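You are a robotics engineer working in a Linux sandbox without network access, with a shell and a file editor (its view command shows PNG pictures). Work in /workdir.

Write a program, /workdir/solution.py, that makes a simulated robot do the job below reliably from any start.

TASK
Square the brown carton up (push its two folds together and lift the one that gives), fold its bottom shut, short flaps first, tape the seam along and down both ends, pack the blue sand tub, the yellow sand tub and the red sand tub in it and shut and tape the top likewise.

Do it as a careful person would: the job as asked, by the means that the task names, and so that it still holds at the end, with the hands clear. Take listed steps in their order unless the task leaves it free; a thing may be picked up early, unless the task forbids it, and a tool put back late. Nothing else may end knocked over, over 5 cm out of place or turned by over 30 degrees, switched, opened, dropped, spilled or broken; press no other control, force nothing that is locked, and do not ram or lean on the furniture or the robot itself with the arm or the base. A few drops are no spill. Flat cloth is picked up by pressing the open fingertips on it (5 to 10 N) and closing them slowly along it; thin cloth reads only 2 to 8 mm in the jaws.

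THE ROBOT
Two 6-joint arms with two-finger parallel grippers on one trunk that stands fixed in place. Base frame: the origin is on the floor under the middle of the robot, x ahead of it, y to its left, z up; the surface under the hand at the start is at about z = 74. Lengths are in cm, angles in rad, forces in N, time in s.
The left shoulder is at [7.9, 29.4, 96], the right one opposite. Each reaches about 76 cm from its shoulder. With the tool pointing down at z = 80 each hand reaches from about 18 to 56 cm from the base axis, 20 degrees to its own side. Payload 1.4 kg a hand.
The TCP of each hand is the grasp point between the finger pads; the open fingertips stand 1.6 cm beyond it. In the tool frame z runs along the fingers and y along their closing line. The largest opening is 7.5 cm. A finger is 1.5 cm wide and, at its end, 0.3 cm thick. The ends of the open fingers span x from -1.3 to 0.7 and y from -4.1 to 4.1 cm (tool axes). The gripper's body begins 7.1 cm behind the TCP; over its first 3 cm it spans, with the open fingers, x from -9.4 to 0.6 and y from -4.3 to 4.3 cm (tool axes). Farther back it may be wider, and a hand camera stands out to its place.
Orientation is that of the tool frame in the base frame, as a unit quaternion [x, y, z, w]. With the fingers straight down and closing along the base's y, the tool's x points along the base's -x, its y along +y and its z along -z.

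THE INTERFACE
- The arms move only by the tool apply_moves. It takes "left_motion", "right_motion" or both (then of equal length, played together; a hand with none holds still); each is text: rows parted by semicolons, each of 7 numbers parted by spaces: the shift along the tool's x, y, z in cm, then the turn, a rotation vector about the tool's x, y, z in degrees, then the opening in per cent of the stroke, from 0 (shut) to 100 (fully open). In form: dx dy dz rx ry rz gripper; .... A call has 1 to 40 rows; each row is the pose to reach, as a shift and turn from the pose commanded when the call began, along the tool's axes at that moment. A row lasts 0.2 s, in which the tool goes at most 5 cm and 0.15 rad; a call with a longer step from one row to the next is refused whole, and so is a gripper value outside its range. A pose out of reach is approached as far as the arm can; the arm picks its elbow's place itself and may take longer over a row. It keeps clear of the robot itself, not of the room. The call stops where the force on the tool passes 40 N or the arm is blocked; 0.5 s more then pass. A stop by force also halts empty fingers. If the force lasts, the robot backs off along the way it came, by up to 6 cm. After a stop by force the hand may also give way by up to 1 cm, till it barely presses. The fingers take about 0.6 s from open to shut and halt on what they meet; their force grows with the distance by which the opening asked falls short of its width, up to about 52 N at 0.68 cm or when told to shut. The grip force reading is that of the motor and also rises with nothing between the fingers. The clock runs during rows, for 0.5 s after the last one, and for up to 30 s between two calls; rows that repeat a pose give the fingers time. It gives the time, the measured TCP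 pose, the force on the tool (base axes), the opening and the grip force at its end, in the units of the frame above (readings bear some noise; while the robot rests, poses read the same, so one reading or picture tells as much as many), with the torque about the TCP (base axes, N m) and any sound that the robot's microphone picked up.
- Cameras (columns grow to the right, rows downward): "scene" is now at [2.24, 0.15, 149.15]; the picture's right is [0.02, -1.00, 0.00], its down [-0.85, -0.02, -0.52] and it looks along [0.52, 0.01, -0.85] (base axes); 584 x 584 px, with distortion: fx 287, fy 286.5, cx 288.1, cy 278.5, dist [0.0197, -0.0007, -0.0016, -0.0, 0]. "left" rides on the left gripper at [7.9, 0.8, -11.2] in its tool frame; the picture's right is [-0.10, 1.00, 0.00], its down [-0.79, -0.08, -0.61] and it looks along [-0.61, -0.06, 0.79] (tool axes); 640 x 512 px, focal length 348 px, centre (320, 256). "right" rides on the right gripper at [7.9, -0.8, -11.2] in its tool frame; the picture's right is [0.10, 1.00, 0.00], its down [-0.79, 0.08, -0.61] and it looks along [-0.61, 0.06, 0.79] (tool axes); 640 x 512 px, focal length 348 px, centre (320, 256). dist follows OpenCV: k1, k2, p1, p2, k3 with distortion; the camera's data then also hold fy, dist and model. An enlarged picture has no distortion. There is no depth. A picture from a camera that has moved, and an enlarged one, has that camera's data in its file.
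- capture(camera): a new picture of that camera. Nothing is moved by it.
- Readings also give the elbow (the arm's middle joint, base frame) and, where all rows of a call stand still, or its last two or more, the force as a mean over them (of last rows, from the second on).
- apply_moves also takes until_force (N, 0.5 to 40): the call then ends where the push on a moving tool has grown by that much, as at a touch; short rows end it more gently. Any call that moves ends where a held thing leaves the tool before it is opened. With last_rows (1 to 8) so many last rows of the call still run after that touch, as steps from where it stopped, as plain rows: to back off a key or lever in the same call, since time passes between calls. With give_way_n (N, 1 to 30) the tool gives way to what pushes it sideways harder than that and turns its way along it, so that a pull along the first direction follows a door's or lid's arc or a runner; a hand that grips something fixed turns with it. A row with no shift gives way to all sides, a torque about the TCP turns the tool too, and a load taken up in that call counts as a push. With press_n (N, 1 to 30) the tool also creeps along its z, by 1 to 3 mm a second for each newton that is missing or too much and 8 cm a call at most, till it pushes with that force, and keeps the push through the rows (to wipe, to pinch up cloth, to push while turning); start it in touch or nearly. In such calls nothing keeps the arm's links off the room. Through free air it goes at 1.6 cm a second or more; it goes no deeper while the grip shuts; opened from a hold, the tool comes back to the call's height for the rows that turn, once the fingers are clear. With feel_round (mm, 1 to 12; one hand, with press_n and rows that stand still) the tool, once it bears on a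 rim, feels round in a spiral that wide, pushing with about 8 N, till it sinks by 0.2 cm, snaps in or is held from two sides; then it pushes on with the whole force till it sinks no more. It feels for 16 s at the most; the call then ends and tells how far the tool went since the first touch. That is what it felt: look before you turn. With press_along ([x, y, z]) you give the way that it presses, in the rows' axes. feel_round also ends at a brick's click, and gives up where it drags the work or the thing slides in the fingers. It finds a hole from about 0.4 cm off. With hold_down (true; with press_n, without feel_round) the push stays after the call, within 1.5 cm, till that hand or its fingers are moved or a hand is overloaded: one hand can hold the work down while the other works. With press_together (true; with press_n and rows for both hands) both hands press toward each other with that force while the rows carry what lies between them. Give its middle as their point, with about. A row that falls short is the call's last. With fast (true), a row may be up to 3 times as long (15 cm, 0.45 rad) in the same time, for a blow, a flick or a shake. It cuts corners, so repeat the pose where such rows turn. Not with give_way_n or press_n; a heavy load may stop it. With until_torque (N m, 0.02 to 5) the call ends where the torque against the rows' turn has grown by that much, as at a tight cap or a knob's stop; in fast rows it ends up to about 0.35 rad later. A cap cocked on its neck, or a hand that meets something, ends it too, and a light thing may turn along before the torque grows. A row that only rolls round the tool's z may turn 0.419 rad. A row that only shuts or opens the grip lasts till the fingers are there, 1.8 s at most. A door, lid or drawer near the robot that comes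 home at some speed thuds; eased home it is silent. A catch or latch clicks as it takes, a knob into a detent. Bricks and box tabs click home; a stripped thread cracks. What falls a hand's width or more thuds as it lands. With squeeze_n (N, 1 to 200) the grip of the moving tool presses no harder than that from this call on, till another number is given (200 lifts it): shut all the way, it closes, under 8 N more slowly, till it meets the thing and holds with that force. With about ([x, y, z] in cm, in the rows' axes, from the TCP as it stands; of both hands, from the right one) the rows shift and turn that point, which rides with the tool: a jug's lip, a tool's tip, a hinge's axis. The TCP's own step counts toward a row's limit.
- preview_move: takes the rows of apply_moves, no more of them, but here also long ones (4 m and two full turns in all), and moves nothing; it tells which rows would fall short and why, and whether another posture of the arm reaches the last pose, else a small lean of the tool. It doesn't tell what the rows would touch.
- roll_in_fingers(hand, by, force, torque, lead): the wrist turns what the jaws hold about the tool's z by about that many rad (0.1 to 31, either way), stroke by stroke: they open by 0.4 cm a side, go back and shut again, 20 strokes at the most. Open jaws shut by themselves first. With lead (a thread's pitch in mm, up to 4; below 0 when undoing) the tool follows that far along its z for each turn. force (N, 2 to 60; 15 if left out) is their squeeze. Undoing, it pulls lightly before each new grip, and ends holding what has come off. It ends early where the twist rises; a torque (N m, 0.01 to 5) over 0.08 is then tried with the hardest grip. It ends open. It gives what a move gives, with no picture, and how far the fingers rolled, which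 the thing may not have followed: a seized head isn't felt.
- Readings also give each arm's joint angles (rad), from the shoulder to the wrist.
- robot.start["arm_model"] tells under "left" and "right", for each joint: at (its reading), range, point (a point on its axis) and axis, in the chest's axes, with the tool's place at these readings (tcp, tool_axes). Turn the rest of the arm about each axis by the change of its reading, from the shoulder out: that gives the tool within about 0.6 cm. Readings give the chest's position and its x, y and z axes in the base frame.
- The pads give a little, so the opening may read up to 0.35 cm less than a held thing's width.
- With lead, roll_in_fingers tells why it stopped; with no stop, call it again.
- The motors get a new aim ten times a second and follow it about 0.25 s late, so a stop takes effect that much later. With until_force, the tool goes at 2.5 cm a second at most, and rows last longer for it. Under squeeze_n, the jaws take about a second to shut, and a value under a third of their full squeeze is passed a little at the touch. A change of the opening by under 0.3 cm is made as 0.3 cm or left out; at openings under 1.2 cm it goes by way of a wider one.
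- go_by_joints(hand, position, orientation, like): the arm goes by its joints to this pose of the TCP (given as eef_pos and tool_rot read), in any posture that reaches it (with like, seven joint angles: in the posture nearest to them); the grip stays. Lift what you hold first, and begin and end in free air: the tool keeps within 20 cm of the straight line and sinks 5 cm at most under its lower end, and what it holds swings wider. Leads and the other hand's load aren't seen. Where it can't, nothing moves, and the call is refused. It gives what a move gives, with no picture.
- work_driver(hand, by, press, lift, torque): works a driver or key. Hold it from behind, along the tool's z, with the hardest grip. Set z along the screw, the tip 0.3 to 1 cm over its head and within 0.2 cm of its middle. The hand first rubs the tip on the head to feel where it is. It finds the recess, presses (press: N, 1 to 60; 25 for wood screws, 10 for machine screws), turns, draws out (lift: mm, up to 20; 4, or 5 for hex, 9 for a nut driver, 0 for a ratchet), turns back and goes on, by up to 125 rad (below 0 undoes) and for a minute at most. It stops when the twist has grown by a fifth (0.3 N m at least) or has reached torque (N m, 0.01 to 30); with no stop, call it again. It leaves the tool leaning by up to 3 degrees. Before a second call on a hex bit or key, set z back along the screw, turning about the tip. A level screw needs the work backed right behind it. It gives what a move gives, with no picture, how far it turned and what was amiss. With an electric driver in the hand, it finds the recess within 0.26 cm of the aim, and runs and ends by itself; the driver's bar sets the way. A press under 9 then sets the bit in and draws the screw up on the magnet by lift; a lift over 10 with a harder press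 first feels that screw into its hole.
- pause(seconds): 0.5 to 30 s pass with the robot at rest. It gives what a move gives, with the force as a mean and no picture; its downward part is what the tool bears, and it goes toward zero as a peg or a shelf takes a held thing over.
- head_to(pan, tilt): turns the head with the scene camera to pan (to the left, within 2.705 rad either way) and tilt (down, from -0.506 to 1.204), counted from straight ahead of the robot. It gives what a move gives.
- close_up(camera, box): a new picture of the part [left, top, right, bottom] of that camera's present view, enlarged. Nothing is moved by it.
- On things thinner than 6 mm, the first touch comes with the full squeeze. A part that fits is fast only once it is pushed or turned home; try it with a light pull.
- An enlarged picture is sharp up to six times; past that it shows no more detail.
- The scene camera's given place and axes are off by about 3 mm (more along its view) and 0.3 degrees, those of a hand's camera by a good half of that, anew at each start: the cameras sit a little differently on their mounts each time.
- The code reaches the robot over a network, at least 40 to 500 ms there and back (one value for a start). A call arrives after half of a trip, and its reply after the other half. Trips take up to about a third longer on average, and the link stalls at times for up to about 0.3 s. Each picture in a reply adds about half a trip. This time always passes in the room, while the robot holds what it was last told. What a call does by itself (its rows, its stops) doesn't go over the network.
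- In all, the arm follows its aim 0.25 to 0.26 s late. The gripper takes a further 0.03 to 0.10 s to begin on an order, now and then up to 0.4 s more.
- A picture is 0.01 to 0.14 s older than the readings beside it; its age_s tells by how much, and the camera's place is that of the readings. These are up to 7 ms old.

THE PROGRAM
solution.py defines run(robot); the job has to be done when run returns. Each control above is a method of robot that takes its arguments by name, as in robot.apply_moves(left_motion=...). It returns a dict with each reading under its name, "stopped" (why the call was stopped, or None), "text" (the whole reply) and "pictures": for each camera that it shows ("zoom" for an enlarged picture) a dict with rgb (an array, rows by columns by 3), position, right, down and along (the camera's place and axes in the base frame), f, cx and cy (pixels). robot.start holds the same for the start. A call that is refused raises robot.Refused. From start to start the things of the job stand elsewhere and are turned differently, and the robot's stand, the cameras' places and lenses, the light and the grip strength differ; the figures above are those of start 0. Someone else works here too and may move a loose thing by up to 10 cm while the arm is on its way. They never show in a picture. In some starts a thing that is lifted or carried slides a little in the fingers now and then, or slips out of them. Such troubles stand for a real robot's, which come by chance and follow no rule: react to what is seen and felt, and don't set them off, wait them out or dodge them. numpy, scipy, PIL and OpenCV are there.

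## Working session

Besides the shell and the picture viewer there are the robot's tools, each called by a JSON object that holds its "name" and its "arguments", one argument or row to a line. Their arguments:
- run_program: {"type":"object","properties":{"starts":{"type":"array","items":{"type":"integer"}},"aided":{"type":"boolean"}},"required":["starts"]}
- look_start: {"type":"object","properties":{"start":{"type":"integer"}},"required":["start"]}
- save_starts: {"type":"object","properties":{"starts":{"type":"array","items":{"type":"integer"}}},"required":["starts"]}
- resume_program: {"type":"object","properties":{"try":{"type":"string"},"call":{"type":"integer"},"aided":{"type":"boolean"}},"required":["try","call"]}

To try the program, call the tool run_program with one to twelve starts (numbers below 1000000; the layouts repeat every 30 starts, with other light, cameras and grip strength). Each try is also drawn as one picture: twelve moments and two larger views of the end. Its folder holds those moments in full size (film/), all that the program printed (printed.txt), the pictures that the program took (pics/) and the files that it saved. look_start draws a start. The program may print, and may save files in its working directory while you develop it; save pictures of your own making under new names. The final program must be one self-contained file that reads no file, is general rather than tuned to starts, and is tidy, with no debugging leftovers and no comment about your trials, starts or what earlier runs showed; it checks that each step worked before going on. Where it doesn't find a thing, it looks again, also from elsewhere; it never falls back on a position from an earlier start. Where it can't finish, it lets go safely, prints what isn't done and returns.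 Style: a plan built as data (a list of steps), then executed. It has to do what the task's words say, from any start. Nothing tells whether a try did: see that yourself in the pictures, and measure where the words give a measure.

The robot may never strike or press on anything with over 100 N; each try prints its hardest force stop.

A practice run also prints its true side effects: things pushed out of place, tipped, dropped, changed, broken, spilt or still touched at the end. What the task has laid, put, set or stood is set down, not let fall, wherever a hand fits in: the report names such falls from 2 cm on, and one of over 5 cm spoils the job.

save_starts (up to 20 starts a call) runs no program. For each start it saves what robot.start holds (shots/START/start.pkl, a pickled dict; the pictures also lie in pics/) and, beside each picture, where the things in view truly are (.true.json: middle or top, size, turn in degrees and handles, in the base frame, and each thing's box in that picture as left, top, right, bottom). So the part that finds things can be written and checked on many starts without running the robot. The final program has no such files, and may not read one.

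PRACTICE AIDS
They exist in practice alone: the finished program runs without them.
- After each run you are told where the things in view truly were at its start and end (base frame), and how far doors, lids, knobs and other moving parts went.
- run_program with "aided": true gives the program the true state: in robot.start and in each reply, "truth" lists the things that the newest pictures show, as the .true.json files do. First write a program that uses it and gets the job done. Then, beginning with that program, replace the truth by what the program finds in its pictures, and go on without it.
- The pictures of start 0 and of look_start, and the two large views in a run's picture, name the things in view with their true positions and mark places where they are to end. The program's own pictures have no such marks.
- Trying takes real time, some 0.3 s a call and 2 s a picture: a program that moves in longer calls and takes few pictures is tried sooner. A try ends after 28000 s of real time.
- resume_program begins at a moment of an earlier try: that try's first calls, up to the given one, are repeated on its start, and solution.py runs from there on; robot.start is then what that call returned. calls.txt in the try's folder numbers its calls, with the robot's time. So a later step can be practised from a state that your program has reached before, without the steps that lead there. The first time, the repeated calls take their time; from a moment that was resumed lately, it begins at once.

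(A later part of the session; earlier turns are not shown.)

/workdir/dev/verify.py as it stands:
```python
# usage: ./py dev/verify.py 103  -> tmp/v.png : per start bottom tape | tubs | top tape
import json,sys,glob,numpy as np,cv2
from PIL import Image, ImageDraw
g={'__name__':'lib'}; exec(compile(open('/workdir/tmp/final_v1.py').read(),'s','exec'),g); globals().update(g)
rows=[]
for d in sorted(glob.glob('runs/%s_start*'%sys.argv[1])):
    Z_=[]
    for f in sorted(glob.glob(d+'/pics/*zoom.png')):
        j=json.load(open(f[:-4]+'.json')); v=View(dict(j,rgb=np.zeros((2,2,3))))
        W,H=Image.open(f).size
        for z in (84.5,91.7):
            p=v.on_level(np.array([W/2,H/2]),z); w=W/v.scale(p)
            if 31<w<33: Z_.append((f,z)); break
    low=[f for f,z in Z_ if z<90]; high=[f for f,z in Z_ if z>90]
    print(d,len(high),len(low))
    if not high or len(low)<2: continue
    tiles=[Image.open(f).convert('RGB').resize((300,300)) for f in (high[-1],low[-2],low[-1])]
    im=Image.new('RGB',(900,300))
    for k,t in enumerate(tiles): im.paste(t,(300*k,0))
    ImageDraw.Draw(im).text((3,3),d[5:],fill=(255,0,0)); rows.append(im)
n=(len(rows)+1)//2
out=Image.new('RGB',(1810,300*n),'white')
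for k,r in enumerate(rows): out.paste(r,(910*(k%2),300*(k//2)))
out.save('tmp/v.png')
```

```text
truly, at the start (base frame, cm): blue sand tub middle [47.7, 8.3, 76.5], turned -96.0 degrees; brown carton inside top [42.8, -21.9, 81.8], turned -97.0 degrees; yellow sand tub middle [52.6, -0.2, 76.5], turned -58.0 degrees; red sand tub middle [56.9, 8.7, 76.5], turned -89.0 degrees; brown carton left bottom flap middle [39.2, -18.0, 74.8], turned to 0.0 degrees (shut 90.0, open 0.0); brown carton front bottom flap middle [38.4, -21.4, 74.2], turned to 0.0 degrees (shut 90.0, open 0.0); brown carton left wall middle [47.7, -18.9, 74.8], turned to 2.0 degrees (shut 90.0, open 0.0); brown carton back bottom flap middle [36.7, -36.3, 75.1], turned to 0.0 degrees (shut 90.0, open 0.0); folded yellow t-shirt middle [51.8, 30.8, 77.1], turned -89.0 degrees; folded yellow t-shirt middle [52.9, 30.1, 75.0], turned -91.0 degrees; brown carton left top flap middle [56.1, -19.9, 74.8], turned to 0.0 degrees (shut 90.0, open 0.0); brown carton back wall middle [45.6, -37.3, 75.1], turned to 178.0 degrees (shut 90.0, open 0.0); brown carton front top flap middle [56.1, -23.4, 74.2], turned to 0.0 degrees (shut 90.0, open 0.0); order tray middle [52.7, 4.6, 74.6], turned -77.0 degrees; brown carton back top flap middle [54.4, -38.3, 75.1], turned to 0.0 degrees (shut 90.0, open 0.0)
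truly, at the end (base frame, cm): brown carton middle [53.3, -17.8, 79.2], turned -50.0 degrees; red sand tub middle [51.3, -28.3, 76.8], turned -126.0 degrees; brown carton back wall middle [41.8, -27.9, 79.2], turned to 91.1 degrees (shut 90.0, open 0.0); brown carton back top flap middle [44.7, -25.5, 84.3], turned to 90.2 degrees (shut 90.0, open 0.0); folded yellow t-shirt middle [51.8, 30.8, 77.1], turned -89.0 degrees; folded yellow t-shirt middle [52.9, 30.1, 75.0], turned -91.0 degrees; brown carton right top flap middle [52.3, -28.5, 83.9], turned to 89.9 degrees (shut 90.0, open 0.0); brown carton left top flap middle [42.8, -17.2, 83.9], turned to 89.9 degrees (shut 90.0, open 0.0); brown carton back bottom flap middle [44.7, -25.5, 74.2], turned to 90.0 degrees (shut 90.0, open 0.0); brown carton right wall middle [54.8, -31.4, 79.2], turned to 88.9 degrees (shut 90.0, open 0.0); brown carton front top flap middle [50.4, -20.2, 84.3], turned to 90.2 degrees (shut 90.0, open 0.0); brown carton left wall middle [40.3, -14.4, 79.2], turned to 88.9 degrees (shut 90.0, open 0.0)
truly, parts that move: brown carton left bottom flap turns from 90 (shut) to 0 (open) degrees: 0 at the start, 0 to 146.3 on the way, 89.7 at the end; brown carton front bottom flap turns from 90 (shut) to 0 (open) degrees: 0 at the start, -34.9 to 90.3 on the way, 90 at the end; brown carton left wall turns from 90 (shut) to 0 (open) degrees: 2 at the start, 2 to 135 on the way, 88.9 at the end; brown carton back bottom flap turns from 90 (shut) to 0 (open) degrees: 0 at the start, -20.2 to 90.3 on the way, 90 at the end; brown carton left top flap turns from 90 (shut) to 0 (open) degrees: 0 at the start, 0 to 122.6 on the way, 89.9 at the end; brown carton back wall turns from 90 (shut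) to 0 (open) degrees: 178 at the start, 45 to 178 on the way, 91.1 at the end; brown carton front top flap turns from 90 (shut) to 0 (open) degrees: 0 at the start, -21.1 to 90.3 on the way, 90.2 at the end; brown carton back top flap turns from 90 (shut) to 0 (open) degrees: 0 at the start, -34.4 to 90.3 on the way, 90.2 at the end
The carton is packed and taped.

start 222: the program ran to its end; ended at 1253 s after 639 calls; force stops 0; side effects: none; picture: runs/130_start222/film.png
truly, at the start (base frame, cm): blue sand tub middle [43.3, 20.0, 76.5], turned -103.0 degrees; brown carton inside top [40.1, -14.4, 81.8], turned -103.0 degrees; yellow sand tub middle [47.0, 10.9, 76.5], turned -66.0 degrees; red sand tub middle [52.4, 19.2, 76.5], turned -97.0 degrees; brown carton front bottom flap middle [35.8, -13.4, 74.2], turned to 0.0 degrees (shut 90.0, open 0.0); brown carton left bottom flap middle [36.9, -10.1, 74.8], turned to 0.0 degrees (shut 90.0, open 0.0); brown carton left wall middle [45.2, -12.0, 74.8], turned to 2.0 degrees (shut 90.0, open 0.0); brown carton back bottom flap middle [32.4, -28.0, 75.1], turned to 0.0 degrees (shut 90.0, open 0.0); brown carton back wall middle [41.0, -30.1, 75.1], turned to 178.0 degrees (shut 90.0, open 0.0); folded yellow t-shirt middle [46.8, 40.8, 77.1], turned -89.0 degrees; brown carton left top flap middle [53.5, -14.0, 74.8], turned to 0.0 degrees (shut 90.0, open 0.0); brown carton front top flap middle [53.1, -17.5, 74.2], turned to 0.0 degrees (shut 90.0, open 0.0); folded yellow t-shirt middle [47.9, 40.1, 75.0], turned -91.0 degrees; brown carton back top flap middle [49.7, -32.1, 75.1], turned to 0.0 degrees (shut 90.0, open 0.0); order tray middle [47.7, 15.7, 74.6], turned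 -85.0 degrees; red tape gun middle [58.0, -44.7, 76.9], turned 2.0 degrees
truly, at the end (base frame, cm): brown carton middle [53.0, -12.4, 79.2], turned -49.0 degrees; red sand tub middle [51.1, -23.2, 76.8], turned 167.0 degrees; folded yellow t-shirt middle [46.8, 40.8, 77.1], turned -89.0 degrees; folded yellow t-shirt middle [47.9, 40.1, 75.0], turned -91.0 degrees; brown carton back wall middle [41.6, -22.7, 79.2], turned to 91.2 degrees (shut 90.0, open 0.0); tea towel middle [47.7, -68.9, 76.1], its own corners [[36.5, -69.5, 74.1], [45.6, -73.7, 74.1], [60.5, -71.2, 74.1], [46.2, -71.6, 79.9]], 20% lying open; brown carton back top flap middle [44.5, -20.2, 84.3], turned to 90.2 degrees (shut 90.0, open 0.0); order tray middle [47.7, 15.7, 74.6], turned -85.0 degrees; brown carton right top flap middle [52.1, -23.1, 83.9], turned to 89.9 degrees (shut 90.0, open 0.0)
truly, parts that move: brown carton front bottom flap turns from 90 (shut) to 0 (open) degrees: 0 at the start, -35.1 to 90.3 on the way, 90 at the end; brown carton left bottom flap turns from 90 (shut) to 0 (open) degrees: 0 at the start, 0 to 144.8 on the way, 89.7 at the end; brown carton left wall turns from 90 (shut) to 0 (open) degrees: 2 at the start, 2 to 135 on the way, 88.8 at the end; brown carton back bottom flap turns from 90 (shut) to 0 (open) degrees: 0 at the start, -19.2 to 90.3 on the way, 90 at the end; brown carton back wall turns from 90 (shut) to 0 (open) degrees: 178 at the start, 45 to 178 on the way, 91.2 at the end; brown carton left top flap turns from 90 (shut) to 0 (open) degrees: 0 at the start, 0 to 126.9 on the way, 89.9 at the end; brown carton front top flap turns from 90 (shut) to 0 (open) degrees: 0 at the start, -22.2 to 90.2 on the way, 90.2 at the end;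 brown carton back top flap turns from 90 (shut) to 0 (open) degrees: 0 at the start, -33.9 to 90.3 on the way, 90.2 at the end
Trouble with "pack the yellow tub": a move was stopped: stopped in row 4 (right hand): the held thing left the tool; the commanded pose is now the measured one.
The carton is packed and taped.
```

```bash
cd /workdir && ./py dev/verify.py 130 >/dev/null; cat runs/130_start222/printed.txt
```

```text
Trouble with "pack the yellow tub": a move was stopped: stopped in row 4 (right hand): the held thing left the tool; the commanded pose is now the measured one.
The carton is packed and taped.
```

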